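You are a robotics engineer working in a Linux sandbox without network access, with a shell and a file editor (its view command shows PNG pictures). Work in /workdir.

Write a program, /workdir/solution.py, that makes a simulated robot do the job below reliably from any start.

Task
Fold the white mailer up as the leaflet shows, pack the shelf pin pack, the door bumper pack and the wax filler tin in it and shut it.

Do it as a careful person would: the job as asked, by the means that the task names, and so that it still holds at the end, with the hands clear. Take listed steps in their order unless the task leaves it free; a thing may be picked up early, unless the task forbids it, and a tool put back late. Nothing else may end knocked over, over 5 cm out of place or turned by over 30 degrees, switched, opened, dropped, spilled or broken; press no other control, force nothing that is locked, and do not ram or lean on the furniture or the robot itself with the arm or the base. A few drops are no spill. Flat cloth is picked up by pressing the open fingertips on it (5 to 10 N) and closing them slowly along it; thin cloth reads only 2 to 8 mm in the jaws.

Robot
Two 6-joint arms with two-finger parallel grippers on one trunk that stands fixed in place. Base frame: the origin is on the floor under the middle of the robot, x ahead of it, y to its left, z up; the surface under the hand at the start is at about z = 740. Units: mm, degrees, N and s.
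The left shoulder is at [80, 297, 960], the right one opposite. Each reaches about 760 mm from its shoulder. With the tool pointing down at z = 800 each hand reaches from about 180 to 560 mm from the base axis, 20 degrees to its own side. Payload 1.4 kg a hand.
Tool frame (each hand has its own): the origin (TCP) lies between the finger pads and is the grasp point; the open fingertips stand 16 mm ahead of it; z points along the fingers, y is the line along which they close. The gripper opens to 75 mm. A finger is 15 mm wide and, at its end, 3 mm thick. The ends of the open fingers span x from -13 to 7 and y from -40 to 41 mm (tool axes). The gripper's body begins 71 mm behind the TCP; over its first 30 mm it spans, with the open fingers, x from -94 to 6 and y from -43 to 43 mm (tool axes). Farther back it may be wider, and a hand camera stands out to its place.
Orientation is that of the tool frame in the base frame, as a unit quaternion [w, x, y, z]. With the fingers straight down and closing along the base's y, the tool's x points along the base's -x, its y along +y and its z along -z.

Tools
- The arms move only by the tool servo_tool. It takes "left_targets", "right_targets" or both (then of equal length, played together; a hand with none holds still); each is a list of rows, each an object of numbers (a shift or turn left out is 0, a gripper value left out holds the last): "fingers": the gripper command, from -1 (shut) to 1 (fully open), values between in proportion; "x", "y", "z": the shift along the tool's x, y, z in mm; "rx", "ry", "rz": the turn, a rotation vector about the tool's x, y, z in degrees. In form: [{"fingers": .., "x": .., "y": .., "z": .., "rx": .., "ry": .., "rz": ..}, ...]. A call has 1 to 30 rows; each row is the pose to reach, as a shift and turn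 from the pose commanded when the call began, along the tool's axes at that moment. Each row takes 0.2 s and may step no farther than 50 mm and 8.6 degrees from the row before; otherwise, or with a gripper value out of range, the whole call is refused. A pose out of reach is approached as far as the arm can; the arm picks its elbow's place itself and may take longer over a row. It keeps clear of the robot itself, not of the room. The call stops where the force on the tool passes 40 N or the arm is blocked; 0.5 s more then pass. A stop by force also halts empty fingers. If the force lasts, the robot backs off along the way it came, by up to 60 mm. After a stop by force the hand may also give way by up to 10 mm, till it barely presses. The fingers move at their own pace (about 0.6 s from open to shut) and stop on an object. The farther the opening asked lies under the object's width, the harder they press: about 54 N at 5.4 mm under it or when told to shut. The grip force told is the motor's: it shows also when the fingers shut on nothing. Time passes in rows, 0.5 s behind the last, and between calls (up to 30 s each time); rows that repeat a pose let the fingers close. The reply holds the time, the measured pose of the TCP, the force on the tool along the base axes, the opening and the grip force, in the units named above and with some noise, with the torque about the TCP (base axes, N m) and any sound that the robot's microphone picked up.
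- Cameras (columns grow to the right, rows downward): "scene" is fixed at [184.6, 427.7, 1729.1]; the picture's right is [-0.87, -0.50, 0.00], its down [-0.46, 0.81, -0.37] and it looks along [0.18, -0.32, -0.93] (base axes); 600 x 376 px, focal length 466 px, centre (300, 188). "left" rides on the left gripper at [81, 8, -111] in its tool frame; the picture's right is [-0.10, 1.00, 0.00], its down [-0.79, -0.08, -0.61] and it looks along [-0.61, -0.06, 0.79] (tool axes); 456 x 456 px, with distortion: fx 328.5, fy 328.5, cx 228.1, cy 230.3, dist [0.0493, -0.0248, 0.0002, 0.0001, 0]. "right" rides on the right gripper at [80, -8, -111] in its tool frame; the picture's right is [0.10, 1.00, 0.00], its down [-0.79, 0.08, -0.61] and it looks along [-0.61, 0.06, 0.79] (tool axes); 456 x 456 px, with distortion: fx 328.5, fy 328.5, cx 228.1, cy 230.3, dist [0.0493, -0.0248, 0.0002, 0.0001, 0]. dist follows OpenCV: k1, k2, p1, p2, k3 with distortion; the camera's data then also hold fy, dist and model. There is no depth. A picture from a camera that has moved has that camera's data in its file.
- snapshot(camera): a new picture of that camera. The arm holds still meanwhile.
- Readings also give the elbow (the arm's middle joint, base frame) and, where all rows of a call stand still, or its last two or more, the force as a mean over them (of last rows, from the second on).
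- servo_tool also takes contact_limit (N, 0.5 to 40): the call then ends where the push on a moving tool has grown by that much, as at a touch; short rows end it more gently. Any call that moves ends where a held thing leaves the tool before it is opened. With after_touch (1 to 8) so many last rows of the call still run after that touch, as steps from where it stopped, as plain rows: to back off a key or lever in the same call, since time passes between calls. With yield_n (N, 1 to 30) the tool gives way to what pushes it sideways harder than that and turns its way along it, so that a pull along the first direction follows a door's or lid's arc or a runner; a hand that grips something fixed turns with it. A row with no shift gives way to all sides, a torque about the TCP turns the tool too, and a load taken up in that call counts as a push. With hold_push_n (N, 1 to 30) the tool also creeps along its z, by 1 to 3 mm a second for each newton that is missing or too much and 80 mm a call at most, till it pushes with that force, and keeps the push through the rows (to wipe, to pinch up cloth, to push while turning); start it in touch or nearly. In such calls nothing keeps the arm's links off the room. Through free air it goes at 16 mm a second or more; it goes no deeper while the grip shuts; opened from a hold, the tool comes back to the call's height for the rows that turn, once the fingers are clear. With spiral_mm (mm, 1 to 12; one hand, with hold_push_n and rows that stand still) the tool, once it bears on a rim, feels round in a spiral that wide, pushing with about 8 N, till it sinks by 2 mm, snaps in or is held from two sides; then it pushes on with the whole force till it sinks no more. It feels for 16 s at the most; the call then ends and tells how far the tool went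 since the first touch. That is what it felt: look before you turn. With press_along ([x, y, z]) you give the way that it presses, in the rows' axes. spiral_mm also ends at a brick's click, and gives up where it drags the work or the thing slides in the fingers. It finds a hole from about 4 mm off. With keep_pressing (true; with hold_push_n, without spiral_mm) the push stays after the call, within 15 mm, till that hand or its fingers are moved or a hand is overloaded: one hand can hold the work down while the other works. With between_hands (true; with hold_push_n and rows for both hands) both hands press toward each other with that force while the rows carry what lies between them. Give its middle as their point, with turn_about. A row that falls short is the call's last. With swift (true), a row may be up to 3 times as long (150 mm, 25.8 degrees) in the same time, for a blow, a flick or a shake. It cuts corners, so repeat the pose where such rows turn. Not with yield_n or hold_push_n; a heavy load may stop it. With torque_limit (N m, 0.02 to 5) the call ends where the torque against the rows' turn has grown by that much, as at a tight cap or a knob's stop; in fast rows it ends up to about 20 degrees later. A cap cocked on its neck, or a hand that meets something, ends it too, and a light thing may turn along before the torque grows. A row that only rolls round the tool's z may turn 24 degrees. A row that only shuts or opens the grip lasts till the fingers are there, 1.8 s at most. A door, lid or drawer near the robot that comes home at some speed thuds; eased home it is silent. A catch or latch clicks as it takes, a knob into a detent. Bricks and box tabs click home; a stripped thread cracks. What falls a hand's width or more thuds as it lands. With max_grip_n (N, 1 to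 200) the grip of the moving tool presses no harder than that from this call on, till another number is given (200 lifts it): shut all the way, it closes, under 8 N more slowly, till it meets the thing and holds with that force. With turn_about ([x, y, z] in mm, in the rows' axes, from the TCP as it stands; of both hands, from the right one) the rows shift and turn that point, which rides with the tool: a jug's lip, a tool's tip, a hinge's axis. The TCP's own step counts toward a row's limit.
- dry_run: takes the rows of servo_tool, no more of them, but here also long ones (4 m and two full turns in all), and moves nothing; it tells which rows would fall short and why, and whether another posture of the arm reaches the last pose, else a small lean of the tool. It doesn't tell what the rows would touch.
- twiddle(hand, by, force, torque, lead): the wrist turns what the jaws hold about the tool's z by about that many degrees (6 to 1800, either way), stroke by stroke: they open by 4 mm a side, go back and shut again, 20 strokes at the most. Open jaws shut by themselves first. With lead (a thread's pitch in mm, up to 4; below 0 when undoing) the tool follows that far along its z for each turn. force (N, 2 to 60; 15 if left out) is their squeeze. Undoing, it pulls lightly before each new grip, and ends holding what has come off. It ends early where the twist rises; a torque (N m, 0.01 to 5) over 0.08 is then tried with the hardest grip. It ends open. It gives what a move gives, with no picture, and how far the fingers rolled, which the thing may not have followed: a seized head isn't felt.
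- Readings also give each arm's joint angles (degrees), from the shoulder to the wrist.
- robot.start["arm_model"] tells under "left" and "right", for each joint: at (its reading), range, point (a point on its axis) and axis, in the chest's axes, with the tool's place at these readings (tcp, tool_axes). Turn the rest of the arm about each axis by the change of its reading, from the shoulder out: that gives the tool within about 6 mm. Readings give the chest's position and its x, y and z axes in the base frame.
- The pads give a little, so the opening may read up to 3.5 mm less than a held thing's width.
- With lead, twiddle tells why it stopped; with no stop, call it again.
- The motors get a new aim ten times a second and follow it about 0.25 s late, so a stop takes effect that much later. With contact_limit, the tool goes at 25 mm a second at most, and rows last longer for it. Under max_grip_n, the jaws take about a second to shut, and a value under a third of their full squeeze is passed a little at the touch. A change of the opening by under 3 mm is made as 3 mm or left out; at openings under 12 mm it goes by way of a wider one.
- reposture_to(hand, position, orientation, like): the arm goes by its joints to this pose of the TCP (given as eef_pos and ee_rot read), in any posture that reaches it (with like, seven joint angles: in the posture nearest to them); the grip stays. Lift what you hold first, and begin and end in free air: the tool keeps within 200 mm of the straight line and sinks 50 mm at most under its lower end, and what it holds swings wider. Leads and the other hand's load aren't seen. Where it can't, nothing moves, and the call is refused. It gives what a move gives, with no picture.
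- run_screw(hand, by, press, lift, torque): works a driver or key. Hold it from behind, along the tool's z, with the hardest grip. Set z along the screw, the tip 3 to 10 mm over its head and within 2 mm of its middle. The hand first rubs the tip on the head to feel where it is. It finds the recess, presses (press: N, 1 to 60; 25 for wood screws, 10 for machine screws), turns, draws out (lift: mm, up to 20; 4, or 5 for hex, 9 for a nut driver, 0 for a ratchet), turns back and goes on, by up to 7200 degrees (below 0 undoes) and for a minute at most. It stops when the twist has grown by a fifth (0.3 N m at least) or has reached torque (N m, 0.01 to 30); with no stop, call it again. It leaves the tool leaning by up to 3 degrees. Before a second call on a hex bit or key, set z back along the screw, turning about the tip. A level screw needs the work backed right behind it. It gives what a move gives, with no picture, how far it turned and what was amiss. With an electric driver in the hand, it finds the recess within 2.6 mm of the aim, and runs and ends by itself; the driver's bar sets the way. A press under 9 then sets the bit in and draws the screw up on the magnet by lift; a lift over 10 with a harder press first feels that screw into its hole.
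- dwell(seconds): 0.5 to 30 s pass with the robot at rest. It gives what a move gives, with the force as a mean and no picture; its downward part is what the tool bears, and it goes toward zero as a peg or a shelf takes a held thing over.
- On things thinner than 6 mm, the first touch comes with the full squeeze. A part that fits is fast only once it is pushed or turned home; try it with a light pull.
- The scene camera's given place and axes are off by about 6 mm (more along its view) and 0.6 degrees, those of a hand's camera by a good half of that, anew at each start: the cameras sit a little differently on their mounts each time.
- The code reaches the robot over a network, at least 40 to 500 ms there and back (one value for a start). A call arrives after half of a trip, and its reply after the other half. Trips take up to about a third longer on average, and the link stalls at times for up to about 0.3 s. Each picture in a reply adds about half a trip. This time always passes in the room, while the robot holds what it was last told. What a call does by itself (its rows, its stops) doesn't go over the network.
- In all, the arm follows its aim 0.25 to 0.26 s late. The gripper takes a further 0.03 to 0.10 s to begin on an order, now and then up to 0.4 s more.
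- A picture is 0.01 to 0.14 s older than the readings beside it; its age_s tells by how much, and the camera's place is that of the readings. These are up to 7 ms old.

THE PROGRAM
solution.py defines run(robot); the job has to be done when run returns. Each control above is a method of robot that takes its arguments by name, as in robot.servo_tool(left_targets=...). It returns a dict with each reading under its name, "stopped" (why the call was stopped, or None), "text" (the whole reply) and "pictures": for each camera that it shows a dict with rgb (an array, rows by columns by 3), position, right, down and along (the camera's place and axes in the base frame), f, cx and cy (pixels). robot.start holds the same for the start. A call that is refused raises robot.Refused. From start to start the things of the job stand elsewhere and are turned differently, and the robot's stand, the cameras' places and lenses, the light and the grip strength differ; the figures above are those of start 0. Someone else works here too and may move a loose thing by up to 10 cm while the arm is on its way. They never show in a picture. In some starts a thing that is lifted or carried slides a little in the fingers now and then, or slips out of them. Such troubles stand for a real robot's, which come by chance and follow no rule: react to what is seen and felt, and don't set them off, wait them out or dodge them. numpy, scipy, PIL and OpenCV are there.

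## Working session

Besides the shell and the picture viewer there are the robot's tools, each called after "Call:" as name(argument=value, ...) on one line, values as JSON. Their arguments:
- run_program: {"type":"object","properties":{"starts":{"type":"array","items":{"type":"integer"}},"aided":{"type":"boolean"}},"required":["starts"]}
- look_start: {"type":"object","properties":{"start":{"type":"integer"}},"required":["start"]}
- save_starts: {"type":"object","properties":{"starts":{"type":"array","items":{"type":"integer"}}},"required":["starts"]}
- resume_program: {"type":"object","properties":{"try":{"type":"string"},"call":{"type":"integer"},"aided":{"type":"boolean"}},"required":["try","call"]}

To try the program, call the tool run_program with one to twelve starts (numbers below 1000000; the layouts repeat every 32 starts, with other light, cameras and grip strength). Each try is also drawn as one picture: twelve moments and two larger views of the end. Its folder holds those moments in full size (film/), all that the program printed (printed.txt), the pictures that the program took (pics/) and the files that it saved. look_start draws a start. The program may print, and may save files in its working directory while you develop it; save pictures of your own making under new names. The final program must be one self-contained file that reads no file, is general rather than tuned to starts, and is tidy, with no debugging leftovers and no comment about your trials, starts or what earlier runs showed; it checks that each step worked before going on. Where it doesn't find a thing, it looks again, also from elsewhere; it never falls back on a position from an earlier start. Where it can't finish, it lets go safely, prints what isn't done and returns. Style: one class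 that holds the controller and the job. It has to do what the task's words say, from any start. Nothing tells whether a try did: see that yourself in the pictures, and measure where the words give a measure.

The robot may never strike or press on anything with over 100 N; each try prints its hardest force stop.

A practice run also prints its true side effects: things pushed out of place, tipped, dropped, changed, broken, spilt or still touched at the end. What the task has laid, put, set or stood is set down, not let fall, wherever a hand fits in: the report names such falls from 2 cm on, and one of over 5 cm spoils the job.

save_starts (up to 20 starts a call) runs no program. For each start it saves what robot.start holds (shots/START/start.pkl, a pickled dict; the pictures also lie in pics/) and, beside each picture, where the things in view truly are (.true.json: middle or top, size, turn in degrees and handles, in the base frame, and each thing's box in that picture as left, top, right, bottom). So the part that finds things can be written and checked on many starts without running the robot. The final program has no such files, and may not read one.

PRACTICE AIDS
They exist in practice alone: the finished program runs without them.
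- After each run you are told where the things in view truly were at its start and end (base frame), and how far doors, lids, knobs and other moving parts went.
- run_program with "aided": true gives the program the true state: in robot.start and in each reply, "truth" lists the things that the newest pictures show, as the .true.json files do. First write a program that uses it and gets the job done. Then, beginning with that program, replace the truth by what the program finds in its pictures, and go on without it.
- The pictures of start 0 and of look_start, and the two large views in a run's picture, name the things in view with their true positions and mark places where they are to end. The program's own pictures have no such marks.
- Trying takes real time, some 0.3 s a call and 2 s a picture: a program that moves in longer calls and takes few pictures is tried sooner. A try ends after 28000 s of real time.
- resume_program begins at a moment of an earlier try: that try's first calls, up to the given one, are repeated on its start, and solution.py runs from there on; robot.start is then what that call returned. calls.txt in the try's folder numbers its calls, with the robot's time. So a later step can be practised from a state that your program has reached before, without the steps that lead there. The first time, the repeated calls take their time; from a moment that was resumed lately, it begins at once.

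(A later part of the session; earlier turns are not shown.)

```bash
cd /workdir && cat src/d_steps.py
```

```text
    # ---------------------------------------------------------------- folding

    def pinch_up(self, hand, name, width, tilt, along=0, lean=0):
        """Creases a flap that lies on the table or stands at a slope: one fingertip presses on
        the crease, the other takes the flap's edge, and the hand tilts about the first."""
        H, start = self.hinge(name), self.angle[name]
        span = width * cos(start) + 2
        wide = min(74, span + (7 if start < 10 else 16))

        def at(t, gap, height=0.0):
            return self.across(H, -3, 0.5 + height, t, along, lean, gap / 2)

        def tips():
            """Heights of the fingertip on the crease and of the one at the edge."""
            T = self.actual(hand)
            out = T[:3, 1] * np.sign(T[:3, 1] @ H[:3, 0]) * self.opening(hand) / 2
            return apply(T, TIP)[2] - out[2], apply(T, TIP)[2] + out[2]

        level = 2
        self.travel({hand: at(level, wide, 10 + width * sin(start))}, {hand: wide}, max_grip_n=16)
        self.move(hand, at(level, wide, 7), step=12)
        self.settle(hand)
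        self.move(hand, at(level, wide, -0.5), step=4)
        self.contact[hand] = apply(inv(self.aim(hand)) @ H, [-3, along * np.sign(H[0, 1]), 0])
        self.press(hand, 16)
        if start < 10:
            crease = tips()[0]
            self.move(hand, at(-7, wide, 5), swing=3)
            table = tips()[1]
            level = np.degrees((table - crease) / wide)
            for _ in range(3):
                self.move(hand, at(level, wide), swing=2)
                miss = 0.5 - (tips()[1] - tips()[0] - table + crease)
                if abs(miss) < 0.3:
                    break
                level += np.degrees(miss / wide)
        if start < 10:
            self.move(hand, at(level, span - 2), gap=width - 4.5, wait=4)
        else:
            self.move(hand, at(level, span - 2), gap=0, wait=4, max_grip_n=10)
        self.fingers(hand, 0, 3, max_grip_n=10)
        self.note(f'pinched {np.array(tips()) - TABLE}', hand)
        span = max(self.opening(hand) + 2, span - 8)
        self.move(hand, [at(t, span) for t in np.linspace(level, tilt, 9)[1:]], swing=4)
        self.note('tilted', hand)
        self.dwell(3)
        free = min(74, width + 12)
        self.move(hand, at(tilt, free), gap=75, force=(0, 0, -4), wait=1)
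        self.move(hand, [at(tilt, free, 8), at(tilt / 2, free, 14), at(0, free, 18)], force=(0, 0, 0))
        self.angle[name] = 0.6 * (start + tilt) - 7

    def stand_up(self, hand, name, width, along, leans):
        """Folds a flap so far over that it springs back to upright; ends holding it."""
        for tilt in (46, 66):
            self.pinch_up(hand, name, width, tilt, along, leans[0])
            self.look_at(hand, name)
        H, depth, start = self.hinge(name), width - 30, self.angle[name]

        def at(a, lean, out=0.0):
            return self.across(H, (depth + out) * cos(a), (depth + out) * sin(a), a - 90, along, lean)

        start, lean = self.choose(hand, [(start + more, lean) for more in (2, 8, 14, 20) for lean in leans],
                                  lambda a, lean: [at(a, lean, 36), at(a, lean)])
        self.move(hand, at(start, lean, 36), gap=40)
        self.move(hand, at(start, lean), step=8)
        self.note(f'at {start:.0f} {lean}', hand)
        self.grip(hand, 35)
        self.note('gripped', hand)
        held = self.adopt(hand, name)
        H = self.hinge(name)
        self.move(hand, [H @ ry(-a) @ held for a in np.linspace(self.angle[name], 156, 20)], force=(0, 0, -4), wait=1)
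        self.note('over', hand)
        self.dwell(8)
        self.move(hand, [H @ ry(-a) @ held for a in range(150, 94, -5)], force=(0, 0, 0))
        self.note('back', hand)
        self.angle[name] = 88

    def adopt(self, hand, name):
        """Takes the mailer's place and the flap's angle from the hand that holds the flap
        by its faces. Tells the hand's pose in the flap's frame."""
        T = inv(self.hinge(name)) @ self.actual(hand)
        x, _, z = apply(T, TIP)
        self.angle[name] = heading([-T[0, 2], -T[2, 2]])
        self.box = shift(*(x - z * cos(self.angle[name]) / sin(self.angle[name])) * self.hinge(name)[:3, 0]) @ self.box
        return inv(self.panel(name)) @ self.actual(hand)

    def let_go(self, hand, gap=26, rise=45):
        self.fingers(hand, gap)
        self.move(hand, self.aim(hand) @ shift(z=-rise), force=(0, 0, 0))

    def carry(self, hands, stops):
        """Slides the mailer through poses (x, y, yaw) by what the hands hold of it."""
        held, path, at = {h: inv(self.box) @ self.aim(h) for h in hands}, [self.box], unflat(self.box)
        for stop in stops:
            n = int(abs(stop[2] - at[2]) / 10) + 1
            path += [flat(*(at + (np.array(stop) - at) * (i + 1) / n)) for i in range(n)]
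            at = np.array(stop, float)
        self.move_both({h: [shift(z=3) @ B @ held[h] for B in path] + [path[-1] @ held[h]] for h in hands},
                       forces={h: (0, 0, 0) for h in hands}, step=16, swing=4)
        self.box = path[-1]

    def hold_down(self, hand, x, y, lean=35, toward=0, newtons=14):
        """Pins the mailer to the table with shut fingertips at (x, y) of the box frame."""
        T = self.box @ shift(x, y, 2) @ tool(-90, lean, toward)
        self.travel({hand: shift(z=12) @ T}, {hand: 0}, max_grip_n=20)
        self.move(hand, T, step=6)
        self.press(hand, newtons)

    def twist_in(self, hand, name, radius, height, top, rest):
        """Takes an upright flap from above and rolls it about its crease, to `top` and back."""
        H = self.hinge(name)
        up = np.sign(H[2, 1])

        def at(a, rise=0.0):
            return H @ ry(-a) @ shift(radius, up * (height + rise)) @ rx(-90 * up) @ tool(180)

        start = self.angle[name]
        self.travel({hand: at(start, 45)}, {hand: 36}, height=apply(at(0, 55), TIP)[2] - TABLE)
        self.note('above', hand)
        self.move(hand, at(start), step=12)
        self.note('down', hand)
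        self.grip(hand, 30)
        self.note('gripped', hand)
        self.move(hand, [at(a) for a in np.linspace(start, top, 24)[1:]], swing=8, wait=1)
        self.note('over', hand)
        self.dwell(8)
        self.move(hand, [at(a) for a in np.linspace(top, rest, 10)[1:]], swing=8)
        self.let_go(hand, 22)
        self.angle[name] = rest

    def raise_back(self, hand):
        """Turns the back wall upright by the ear on the hand's side and keeps it there, pressed
        to the table. It takes two grips, as the wrist cannot follow a whole right angle."""
        def at(*where):
            return self.fin(hand, *where)

        for _ in range(4):
            start = self.angle['back']
            slant, = self.choose(hand, [(k,) for k in range(44, 92, 2)],
                                 lambda k: [at(start, k), self.raised(at(start, k, 36), 75)], room=4)
            top = min(92, 144 - slant)
            self.travel({hand: at(start, slant, 36)}, {hand: 30}, height=75)
            self.move(hand, at(start, slant), step=8)
            self.note(f'at {start} {slant}', hand)
            self.grip(hand, 50)
            self.note('gripped', hand)
            self.contact[hand] = apply(inv(self.aim(hand)) @ self.hinge('back'), [0, 90 * SIGN[hand], 0])
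            self.move(hand, [at(a, slant) for a in np.linspace(start, top, 16)[1:]], force=(0, 0, -1), wait=1)
            self.note('raised', hand)
            if top == 92:
                break
            self.dwell(5)
            self.angle['back'] = 0.6 * top - 6
            self.move(hand, [at(a, slant) for a in np.linspace(top, self.angle['back'], 7)[1:]], force=(0, 0, 0))
            self.let_go(hand, rise=36)
            self.look_at(hand, 'back')
        self.angle['back'] = 90

    def lift_side(self, hand):
        """Takes the creased inner wall by its faces and swings the whole side upright."""
        H, bend = self.hinge(hand + ' outer'), max(self.angle[hand + ' inner'] + 3, 34)

        def at(a, most, lean, reach=36.0):
            slope = min(a + bend, most)
            x, z = 71.8 * cos(a) + reach * cos(slope), 71.8 * sin(a) + reach * sin(slope)
            return self.across(H, x, z, slope - 90, 0, lean)

        way = self.choose(hand, [(most, lean) for most in (104, 96, 89, 82) for lean in (24, 18, 30)],
                          lambda *way: [at(0, *way, 90), at(0, *way), at(85, *way)], over=18)
        self.travel({hand: at(0, *way, 90)}, {hand: 28})
        self.move(hand, at(0, *way), step=10)
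        self.note(way, hand)
        self.grip(hand, 30)
        self.note('gripped', hand)
        self.move(hand, [at(a, *way) for a in range(5, 86, 5)], step=12)
        self.note('lifted', hand)
        self.dwell(4)
        self.move(hand, [at(a, *way) for a in range(75, 44, -10)], step=14)
        self.fingers(hand, 50)
        self.move(hand, at(45, *way, 85))
        self.angle[hand + ' outer'] = 42

    def roll_side(self, hand):
        """One finger pushes the inner wall over the top while the other drops outside the outer
        wall; the palm then presses the tabs home as the jaws close on both walls."""
        H, rest, bend = self.hinge(hand + ' outer'), self.angle[hand + ' outer'], self.angle[hand + ' inner'] + 3

        def at(outer, bent, tilt, gap, lean, along, off=2.0):
            frame = ry(-outer) @ shift(65) @ ry(-bent / 4) @ shift(6.8) @ ry(-bent * 3 / 4)
            x, _, z = apply(frame, (50, 0, -off))
            return self.across(H, x, z, -tilt, along, lean, gap / 2)

        def astride(z, gap):
            return self.across(H, 2 - gap / 2, z, 0, 24, 47)

        over = [(rest, bend, 45, 58, 25, 10, 22), (rest, bend, 48, 58, 28, 14), (60, bend + 3, 48, 60, 34, 20),
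                (80, bend + 8, 46, 64, 40, 23), (92, 45, 42, 68, 45, 24), (93, 70, 30, 70, 47, 24), (93, 95, 16, 66, 47, 24),
                (92, 120, 6, 56, 47, 24), (91, 140, 0, 42, 47, 24), (90, 155, 0, 30, 47, 24)]
        self.move(hand, [shift(z=35) @ at(*over[0]), at(*over[0])], gap=58)
        self.move(hand, [at(*k) for k in over[1:]], gap=[k[3] for k in over[1:]], step=9, swing=4)
        self.snap(R if hand == L else L)
        self.note('rolled', hand)
        self.move(hand, astride(16, 10.5), gap=[10], step=3, wait=2, force=(0, 0, -3), max_grip_n=50)
        self.grip(hand, 50)
        self.note('shut', hand)
        self.relax(hand)
        self.relax(hand)
        self.note(f'relaxed {turn_of(inv(astride(18, 10.5)) @ self.actual(hand))}', hand)
        self.fingers(hand, 15)
        self.heard, self.contact[hand] = '', PALM
        T = shift(z=TABLE + 72 - apply(self.aim(hand), PALM)[2]) @ self.aim(hand)
        self.move(hand, T, wait=2)
        self.note('open', hand)
        for newtons in (12, 20, 25, 29, 32, 35, 38, 41):
            self.move(hand, T, gap=9.8, force=self.box[:3, :3] @ (0, newtons / 5, -newtons), wait=5)
            self.note(f'{newtons} err {norm(self.read(hand)[:3, 3] - self.sent[hand][:3, 3]):.0f}', hand)
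            if 'click' in self.heard or norm(self.reply[hand + '_force']) > 36:
                break
        self.press(hand, 8, 4)
        if 'click' not in self.heard:
            raise Trouble('no click')
        self.angle.update({hand + part: 90 for part in (' outer', ' top', ' inner', ' front ear', ' back ear')})

    def fin(self, hand, a, slant, back=0.0):
        """Tool pose that holds the back ear on the hand's side while the back wall stands at `a`."""
        aside = SIGN[hand] * (90 + 26 * cos(self.angle[hand + ' back ear']))
        return self.hinge('back') @ ry(-a) @ shift(30, aside, 26) @ ry(90 - slant) @ tool(180) @ shift(z=-back)

    def step_turn(self):
        """Turns the blank till its front wall lies to the right, where the left hand can fold it."""
        self.locate()
        corners = np.vstack(self.footprint(self.box))
        self.near, self.far, self.left = corners[:, 0].min(), max(corners[:, 0].max(), 685), max(corners[:, 1].max(), 340)
        for _ in range(6):
            x, y, yaw = unflat(self.box)
            goal_x = max(410, self.near + 70)
            for goal_y in np.arange(150, self.left - 85, 10):
                goal_yaw = np.interp(goal_y, [150, 300], [-5, 20])
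                stops = [(x, goal_y, yaw)] * int(goal_y > y + 10) + [(goal_x, goal_y, goal_yaw)]
                if self.room(self.route(stops)) > min(48, self.room([self.box]) - 2):
                    break
            self.note(f'goal {goal_x:.0f} {goal_y:.0f} {goal_yaw:.0f} room {self.room(self.route(stops)):.0f}')
            if abs(x - goal_x) < 20 and abs(y - goal_y) < 30 and abs(yaw - goal_yaw) < 10:
                return self.park(R)
            self.drag(self.route(stops))
            self.travel({h: self.raised(self.aim(h), 100) for h in SIGN})
            self.locate()
        raise Trouble('the blank does not turn')

    def step_front(self):
        self.locate()
        self.stand_up(L, 'front', 64.3, -35, (0, 6, 12, 18))
        self.angle.update({'left front ear': -15, 'right front ear': -15})

    def step_carry(self):
        self.carry([L], [(400, 200, -50), (385, YC, -90)])
        self.let_go(L)

    def step_front_ears(self):
        self.locate()
        self.hold_down(R, 200, 25, 38)
        for side in (R, L):
            self.look_at(L, 'front')
            self.look_at(L, side + ' front ear')
            self.twist_in(L, side + ' front ear', 34, 38, 154, 92)

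    def step_back_ears(self):
        for side in (R, L):
            self.locate()
            self.stand_up(L, side + ' back ear', 55.9, 34, (16, 22))
            self.let_go(L)

    def step_crease_sides(self):
        self.park(R)
        for side in (R, L):
            self.locate()
            self.pinch_up(L, side + ' inner', 65, 52, along=33, lean=10)
            self.look_at(L, side + ' inner')

    def step_back(self):
        self.locate()
        self.hold_down(R, 128, -25, 42)
        self.raise_back(L)

    def step_hand_over(self):
        self.locate()
        self.press(L, 5)
        self.look_at(R, 'right back ear')
        self.travel({R: self.fin(R, 90, 44, 50)}, {R: 34})
        self.move(R, self.fin(R, 90, 44), step=8)
        self.grip(R, 50)
        self.note('gripped', R)
        self.contact[R] = apply(inv(self.aim(R)) @ self.hinge('back'), [0, -90, 0])
        self.carry([L, R], [(412, self.box[1, 3], -90)])
        self.let_go(L)
        H = self.hinge('back')
        self.move(R, H @ ry(4) @ inv(H) @ self.aim(R), force=(0, 0, -10), wait=3)
        self.snap('scene')
        self.note('held', R)

    def step_left_lift(self):
        self.locate()
        self.look_at(L, 'left inner')
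        self.lift_side(L)

    def step_left_roll(self):
        self.look_at(L, 'left outer')
        self.look_at(L, 'left inner')
        self.roll_side(L)
        self.grip(L, 30)
        self.let_go(R)

    def step_right_lift(self):
        self.locate()
        self.look_at(R, 'right inner')
        self.lift_side(R)
        self.carry([L], [(385, 120, -90)])
        self.press(L, 10)

    def step_right_roll(self):
        self.locate()
        self.look_at(R, 'right outer')
        self.look_at(R, 'right inner')
        self.roll_side(R)
        self.let_go(R, 24)
        self.snap(R)

    def footprint(self, box):
        """Outlines of all panels, seen from above."""
        return [apply(self.panel(name, box=box), np.c_[outline, np.zeros(len(outline))])[:, :2]
                for name, (_, _, outline) in PANELS.items()]

    def route(self, stops):
        """Poses that lead the mailer through stops (x, y, yaw), kept between the robot's bench
        and whatever stands at the back of the table."""
        path, at = [], unflat(self.box)
        for stop in stops:
            change = np.array(stop) - at
            n = int(max(abs(change[2]) / 8, norm(change[:2]) / 25)) + 1
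            for x, y, yaw in at + np.outer(np.arange(1, n + 1) / n, change):
                xs = np.vstack(self.footprint(flat(0, 0, yaw)))[:, 0]
                path.append(flat(np.clip(x, 176 - xs.min(), self.far - xs.max()), y, yaw))
            at = at + change
        return path

    def room(self, path):
        """How near the mailer comes to the middle of a loose thing along a path."""
        return min([-cv2.pointPolygonTest(outline.astype(np.float32), (float(x), float(y)), True)
                    for box in path for outline in self.footprint(box) for x, y, _ in self.things.values()] + [999])

    def pointing(self, hand, p):
        """Tool pose that points down at p and leans toward the shoulder as far as the reach calls for."""
        back = np.array([60, 300 * SIGN[hand]]) - p[:2]
        return shift(*p) @ tool(heading(back) - 70 * SIGN[hand], np.interp(norm(back), [330, 680], [0, 52]), heading(back))

    def drag(self, path):
        """Slides the flat blank along as much of a path as two pressed fingertips can do at one go."""
        path, options = [self.box] + path, {}
        spots = [(x, y) for x in (-200, -125, -60, 0, 60, 125, 200) for y in (-95, -30, 30, 95, 185, 270)
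                 if abs(x) <= (200 if abs(y) < 50 else 125 if y < 100 else 60 if y < 200 else 0)]
        for hand in SIGN:
            options[hand] = []
            for spot in spots:
                poses, balls = [], []
                for p in (apply(box, (*spot, 2)) for box in path):
                    q, room = self.reach(hand, self.pointing(hand, p))
                    if room < 15 or clearance({hand: q}) < 20 or p[0] < self.near + 15 or p[1] > self.left - 15:
                        break
                    poses.append(self.place(hand, q))
                    balls.append(spheres(hand, links(hand, q)))
                options[hand].append((np.array(spot), poses, balls))
        best = (0, 0, None)
        for a, left, left_balls in options[L]:
            for b, right, right_balls in options[R]:
                gaps = [min((norm(p[:, None] - q) - r[:, None] - s).min(), p[0, 1] - q[0, 1] - 60)
                        for (p, r), (q, s) in zip(left_balls, right_balls)]
                n = np.argmax(np.array(gaps + [0]) < 15)
                best = max(best, (n, -abs(norm(a - b) - 240) - norm(a + b - (0, 90)) / 4, {L: left[:n], R: right[:n]}),
                           key=lambda choice: choice[:2])
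        n, _, poses = best
        if n < 2:
            raise Trouble('the hands find no hold to slide the blank')
        self.travel({h: shift(z=12) @ poses[h][0] for h in SIGN}, {L: 0, R: 0}, max_grip_n=20)
        self.move_both({h: poses[h][:1] for h in SIGN}, step=5)
        self.play({h: [self.q[h]] * 4 for h in SIGN}, forces={h: (0, 0, -10) for h in SIGN})
        self.note('pressed', L)
        self.move_both({h: poses[h][1:] for h in SIGN}, step=14, wait=1)
        self.close_in({h: poses[h][-1] for h in SIGN}, (20, 20, 0))
        self.note('dragged', L)
        self.note('dragged', R)
        self.play({h: [self.joints(h)] * 2 for h in SIGN}, forces={h: (0, 0, 0) for h in SIGN})
        self.box = path[n - 1]
```

```bash
cd /workdir && cat src/e_pack.py src/f_lid.py
```

```text
    # ---------------------------------------------------------------- packing

    @staticmethod
    def clasp(x, y, way, lean, tilt=0):
        """Tool pose that holds a thing on the table at (x, y) and leans to the heading `way`."""
        return flat(x, y, way) @ shift(z=5 + abs(tilt) * 0.4) @ rx(tilt) @ shift(-lean / 6) @ tool(0, lean)

    def gate(self):
        """A pose beside the box from which the right hand gets both into it and round its lid."""
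        return shift(z=110) @ self.clasp(self.box[0, 3], self.box[1, 3] - 270, 195, 30)

    def fits(self, T, rise=55):
        """Whether the right hand gets from the gate down to a pose without touching the mailer."""
        (low, room), (high, more) = self.reach(R, T), self.reach(R, shift(z=rise) @ T)
        if min(room, more) < 3 or headroom(T) < 18 or clearance({**self.q, R: low}) < 8:
            return False
        balls = [spheres(R, self.limbs(R, q)) for q in [low, *np.linspace(high, self.reach(R, self.gate())[0], 8)]]
        middles, radii = np.vstack([p for p, _ in balls]), np.hstack([r + 8 for _, r in balls])
        for name, (_, _, outline) in PANELS.items():
            frame = self.panel(name)
            p = apply(inv(frame), middles)
            beyond = np.maximum(0, np.maximum(np.min(outline, 0) - p[:, :2], p[:, :2] - np.max(outline, 0)))
            if frame[2, 2] < 0.99 and (np.hypot(norm(beyond), p[:, 2]) < radii).any():
                return False
        return True

    def clasps(self, name):
        """The (heading, lean) with which the right hand can take a thing, the easiest first."""
        x, y, yaw = self.things[name]
        home = heading([60 - x, -300 - y])
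        ways = home + np.arange(-80, 81, 20) if name == TIN else (yaw + 90, yaw - 90)
        options = [(way, lean) for way in ways for lean in range(0, 37, 6) if self.fits(self.clasp(x, y, way, lean))]
        return sorted(options, key=lambda option: abs(wrap(option[0] - home)) + abs(option[1] - 27))

    def holds(self, name):
        return abs(self.opening(R) - SIZES[name][0]) < 8

    def pick(self, name, way, lean):
        """Takes a thing from the table to the gate; tells whether it arrived."""
        T = self.clasp(*self.things[name][:2], way, lean)
        self.travel({R: shift(z=55) @ T}, {R: 75}, height=55)
        turned = self.things[name][2]
        self.spot(name)
        x, y, yaw = self.things[name]
        T = self.clasp(x, y, way + (wrap(2 * (yaw - turned)) / 2 if name != TIN else 0), lean)
        if not self.fits(T):
            return False
        self.move(R, shift(z=24) @ T, gap=SIZES[name][0] + 24)
        self.settle(R)
        self.move(R, T, step=8, wait=1)
        self.grip(R, 18)
        self.note('gripped', R)
        self.move(R, shift(z=55) @ T, step=15)
        if self.holds(name):
            self.move(R, self.gate(), by_joints=True, step=24)
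        return self.holds(name)

    def put(self, name, T, height):
        """Sets the held thing down from a height; tells whether it was still held then."""
        self.move(R, shift(z=height) @ T, by_joints=True, step=24)
        self.settle(R)
        if not self.holds(name):
            return False
        self.move(R, shift(z=10) @ T, step=14)
        self.move(R, T, step=4, wait=1)
        self.note('down', R)
        held = self.holds(name)
        self.fingers(R, SIZES[name][0] + 9, 3)
        self.move(R, shift(z=height) @ T, step=18)
        return held

    def free_spot(self, name, sliding):
        """The nearest place right of the mailer where a thing is out of the way and in easy reach."""
        outlines = [outline.astype(np.float32) for outline in self.footprint(self.box)]
        start = np.array(self.things[name][:2])
        others = [other[:2] for key, other in self.things.items() if key != name]

        def merit(p):
            room = [norm(p - np.array(other)) - 35 for other in others]
            room += [norm(np.linspace(start, p, 12) - other).min() - 10 for other in others if sliding]
            room += [-cv2.pointPolygonTest(outline, p, True) for outline in outlines]
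            return min(*room, 50) - norm(p - start) / 100

        spots = [(x, y) for x in np.arange(max(self.near + 35, 330), 570, 10.0) for y in (-125.0, -90.0)[:1 + sliding]]
        return max([p for p in spots if norm(p - np.array([60, -300])) < 485], key=merit)

    def fetch(self, name):
        """Brings a thing to a free spot, turned for an easy grip; draws it nearer with a
        fingertip if no grip reaches it."""
        options = self.clasps(name)
        spot = self.free_spot(name, not options)
        if options:
            way, lean = options[0]
            if self.pick(name, way, lean):
                self.put(name, self.clasp(*spot, heading([60 - spot[0], -300 - spot[1]]), lean), 55)
            return
        start = np.array(self.things[name][:2])
        way, home = spot - start, heading((60, -300) - start)
        touch = shift(*start + 8 * way / norm(way), TABLE + SIZES[name][2])
        poses = (touch @ tool(home + aside + roll, lean, home + aside)
                 for lean in (20, 32, 44, 52, 58, 63) for aside in (0, 20, 40) for roll in (0, 85, -85))
        T = next((T for T in poses if self.fits(T, 16) and self.fits(shift(*way) @ T, 16)), None)
        if T is None:
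            raise Trouble(f'the {name} lies out of reach')
        self.travel({R: shift(z=16) @ T}, {R: 0}, height=SIZES[name][2] + 16, max_grip_n=20)
        self.move(R, T, step=5)
        self.press(R, 5)
        self.move(R, shift(*way) @ T, step=14, wait=1)
        self.note('drawn', R)
        self.relax(R)
        self.move(R, shift(z=40) @ self.aim(R))

    def pack(self, name):
        x, y, way, (least, most), tilt = BERTHS[name]
        for _ in range(8):
            self.move(R, self.gate(), by_joints=True, step=42, swing=8)
            self.locate()
            options = [option for option in self.clasps(name) if least - 6 <= option[1] <= most + 6]
            if not options:
                self.fetch(name)
                continue
            grasp = min(options, key=lambda option: abs(option[1] - np.clip(option[1], least, most)))
            self.note(f'{name} {grasp}')
            if self.pick(name, *grasp):
                T = shift(z=3.5) @ self.clasp(*apply(self.box, (x, y, 0))[:2], unflat(self.box)[2] + way,
                                              np.clip(grasp[1], least, most), tilt)
                beside = shift(-25, -150, 95) @ T
                self.move(R, beside, by_joints=True, step=24)
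                done = self.put(name, T, 95)
                self.snap(R)
                self.move(R, beside)
                if done:
                    self.packed[name] = self.things.pop(name)
                    return
        raise Trouble(f'the {name} does not get into the mailer')

    def step_pack(self):
        self.packed = {}
        self.let_go(L, 24)
        self.park(L)
        self.travel({R: self.gate()})
        self.locate()
        for name in SIZES:
            self.pack(name)
            self.report()
        self.move(R, self.gate(), by_joints=True, step=42, swing=8)

    # ---------------------------------------------------------------- shutting

    def slide(self, hand, x, y):
        """Slides the box by the side wall on the hand's side."""
        T = self.across(self.hinge(hand + ' outer'), -3.4, 44, 0, -14, 26)
        self.travel({hand: shift(z=40) @ T}, {hand: 36})
        self.move(hand, T, step=10)
        self.grip(hand, 40)
        self.carry([hand], [(x, y, -90)])
        self.let_go(hand, 30, 40)

    def pin(self, hand):
        """Holds the box down with shut fingers laid on the front end of a side wall."""
        side = 90 + 90 * SIGN[hand] - 15 * -SIGN[hand]
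        T = self.box @ shift(-80 * SIGN[hand], -34, 69) @ tool(side + 80 * SIGN[hand], 58, side)
        self.travel({hand: shift(z=14) @ T}, {hand: 0}, max_grip_n=20)
        self.settle(hand)
        self.move(hand, T, step=5)
        self.press(hand, 9)
        self.note('pinned', hand)

    def fold_wing(self, hand):
        name = hand + ' wing'
        H, start = self.hinge(name), self.angle[name]
        up = np.sign(H[2, 1])

        def at(a, back=0.0):
            return H @ ry(-a) @ shift(36, up * 82) @ rx(-90 * up) @ tool(0, 38) @ shift(z=-back)

        self.travel({hand: at(start, 45)}, {hand: 40}, height=185)
        self.move(hand, at(start), step=10)
        self.grip(hand, 35)
        self.note('gripped', hand)
        self.move(hand, [at(a) for a in np.linspace(start, 153, 24)[1:]], swing=7, wait=1)
        self.note('over', hand)
        self.snap('scene')
        self.dwell(8)
        self.move(hand, [at(a) for a in np.linspace(153, 92, 10)[1:]], swing=7)
        self.let_go(hand, 24)
        self.note('free', hand)
        self.angle[name] = 90

    def step_wings(self):
        for hand, other in ((R, L), (L, R)):
            self.locate()
            self.slide(hand, 385, 35 * SIGN[hand])
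            self.move(hand, shift(0, 60 * SIGN[hand], 20) @ self.aim(hand))
            self.locate()
            self.pin(other)
            self.fold_wing(hand)
            self.look_at(hand, hand + ' wing')
            if hand == R:
                self.park(R, L)

    def step_tuck(self):
        self.locate()
        lid, start = self.angle['lid'], self.angle['tuck']

        def at(lid, a, back=0.0, along=0):
            H = self.hinge('tuck', {**self.angle, 'lid': lid})
            return self.across(H, (38 + back) * cos(a), (38 + back) * sin(a), a - 90, along, 40)

        self.travel({L: at(lid, start, 14, -100)}, {L: 50}, height=215)
        self.move(L, at(lid, start), step=14)
        self.grip(L, 35)
        self.note('gripped', L)
        self.move(L, [at(*stage) for stage in np.linspace((lid, start), (-14, 90), 16)[1:]], wait=1)
        self.note('over', L)
        self.snap('scene')
        self.dwell(7)
        self.move(L, [at(*stage) for stage in np.linspace((-14, 90), (3, 47), 7)[1:]])
        self.fingers(L, 30)
        self.move(L, at(3, 47, 28))
        self.angle.update(lid=0, tuck=46)
        self.look_at(L, 'tuck')
        self.look_at(L, 'lid')

    def jaws(self, lid, bend, depth, slack=0.0, reach=34):
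        """Tool pose and opening with one fingertip on the tuck and the other behind the lid,
        `depth` under their crease."""
        near, far = apply(ry(-bend), (reach, 0, -1.5))[::2], np.array([-depth, -1.5 - slack])
        H = self.hinge('tuck', {**self.angle, 'lid': lid})
        return self.across(H, *near, heading(far - near), 0, 32, norm(far - near) / 2), norm(far - near)

    def step_lid(self):
        def follow(down, *stages):
            poses, gaps = zip(*(self.jaws(*stage) for stage in stages))
            self.move(L, list(poses), gap=list(gaps), force=(0, 0, -down), step=5, swing=3, wait=1)
            self.note(f'{stages[-1]}', L)

        lid, bend = self.angle['lid'], self.angle['tuck']
        first = (lid, bend, -34 * cos(bend), 12)
        T, gap = self.jaws(*first)
        self.move(L, [shift(-20, 0, 25) @ self.aim(L), shift(-50, 0, 40) @ T, shift(-20, 0, 32) @ T, shift(z=14) @ T], gap=gap, max_grip_n=40)
        self.settle(L)
        follow(0, first, (14, bend + 8, -34 * cos(bend + 8), 11))
        follow(2, (18, 72, -10, 10), (18, 90, 0, 8), (18, 105, 11, 5), (18, 120, 23, 2), (18, 135, 35), (18, 140, 36))
        follow(2, (26, 132, 36), (36, 124, 36))
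        self.travel({R: shift(0, -60, 30) @ self.aim(R)}, height=85)
        follow(3, (50, 118, 36), (62, 115, 36))
        follow(3, (74, 112, 36))
        T = self.aim(L)
        self.close_in({L: T}, (6, 6, 12))
        self.note('closed in', L)
        self.snap(R)
        lead = self.aim(L) @ inv(T)

        def at(lid, tilt, gap):
            H = self.hinge('tuck', {**self.angle, 'lid': lid})
            return lead @ self.across(H, -36, -1.5, tilt - lid - 90, 0, 32, -gap / 2)

        self.move(L, [at(75, 25, 48), at(76, 10, 58)], gap=[48, 58], step=4, swing=3, wait=1)
        self.note('released', L)
        self.snap(R)
        self.move(L, [at(82, 0, 58), at(90, 0, 58)], step=4, swing=3, wait=1)
        self.note('down', L)
        self.heard = ''
        for newtons in (7, 12, 20):
            self.press(L, newtons, 6)
            self.note(newtons, L)
            if self.heard:
                break
        self.snap(R)
        self.move(L, shift(z=70) @ self.aim(L), force=(0, 0, 0), step=8)
        self.dwell(3)
        self.note('free', L)
        self.snap(R)

    STEPS = ['turn', 'front', 'carry', 'front_ears', 'crease_sides', 'back_ears', 'back', 'hand_over', 'left_lift', 'left_roll', 'right_lift', 'right_roll', 'pack', 'wings', 'tuck', 'lid']
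```

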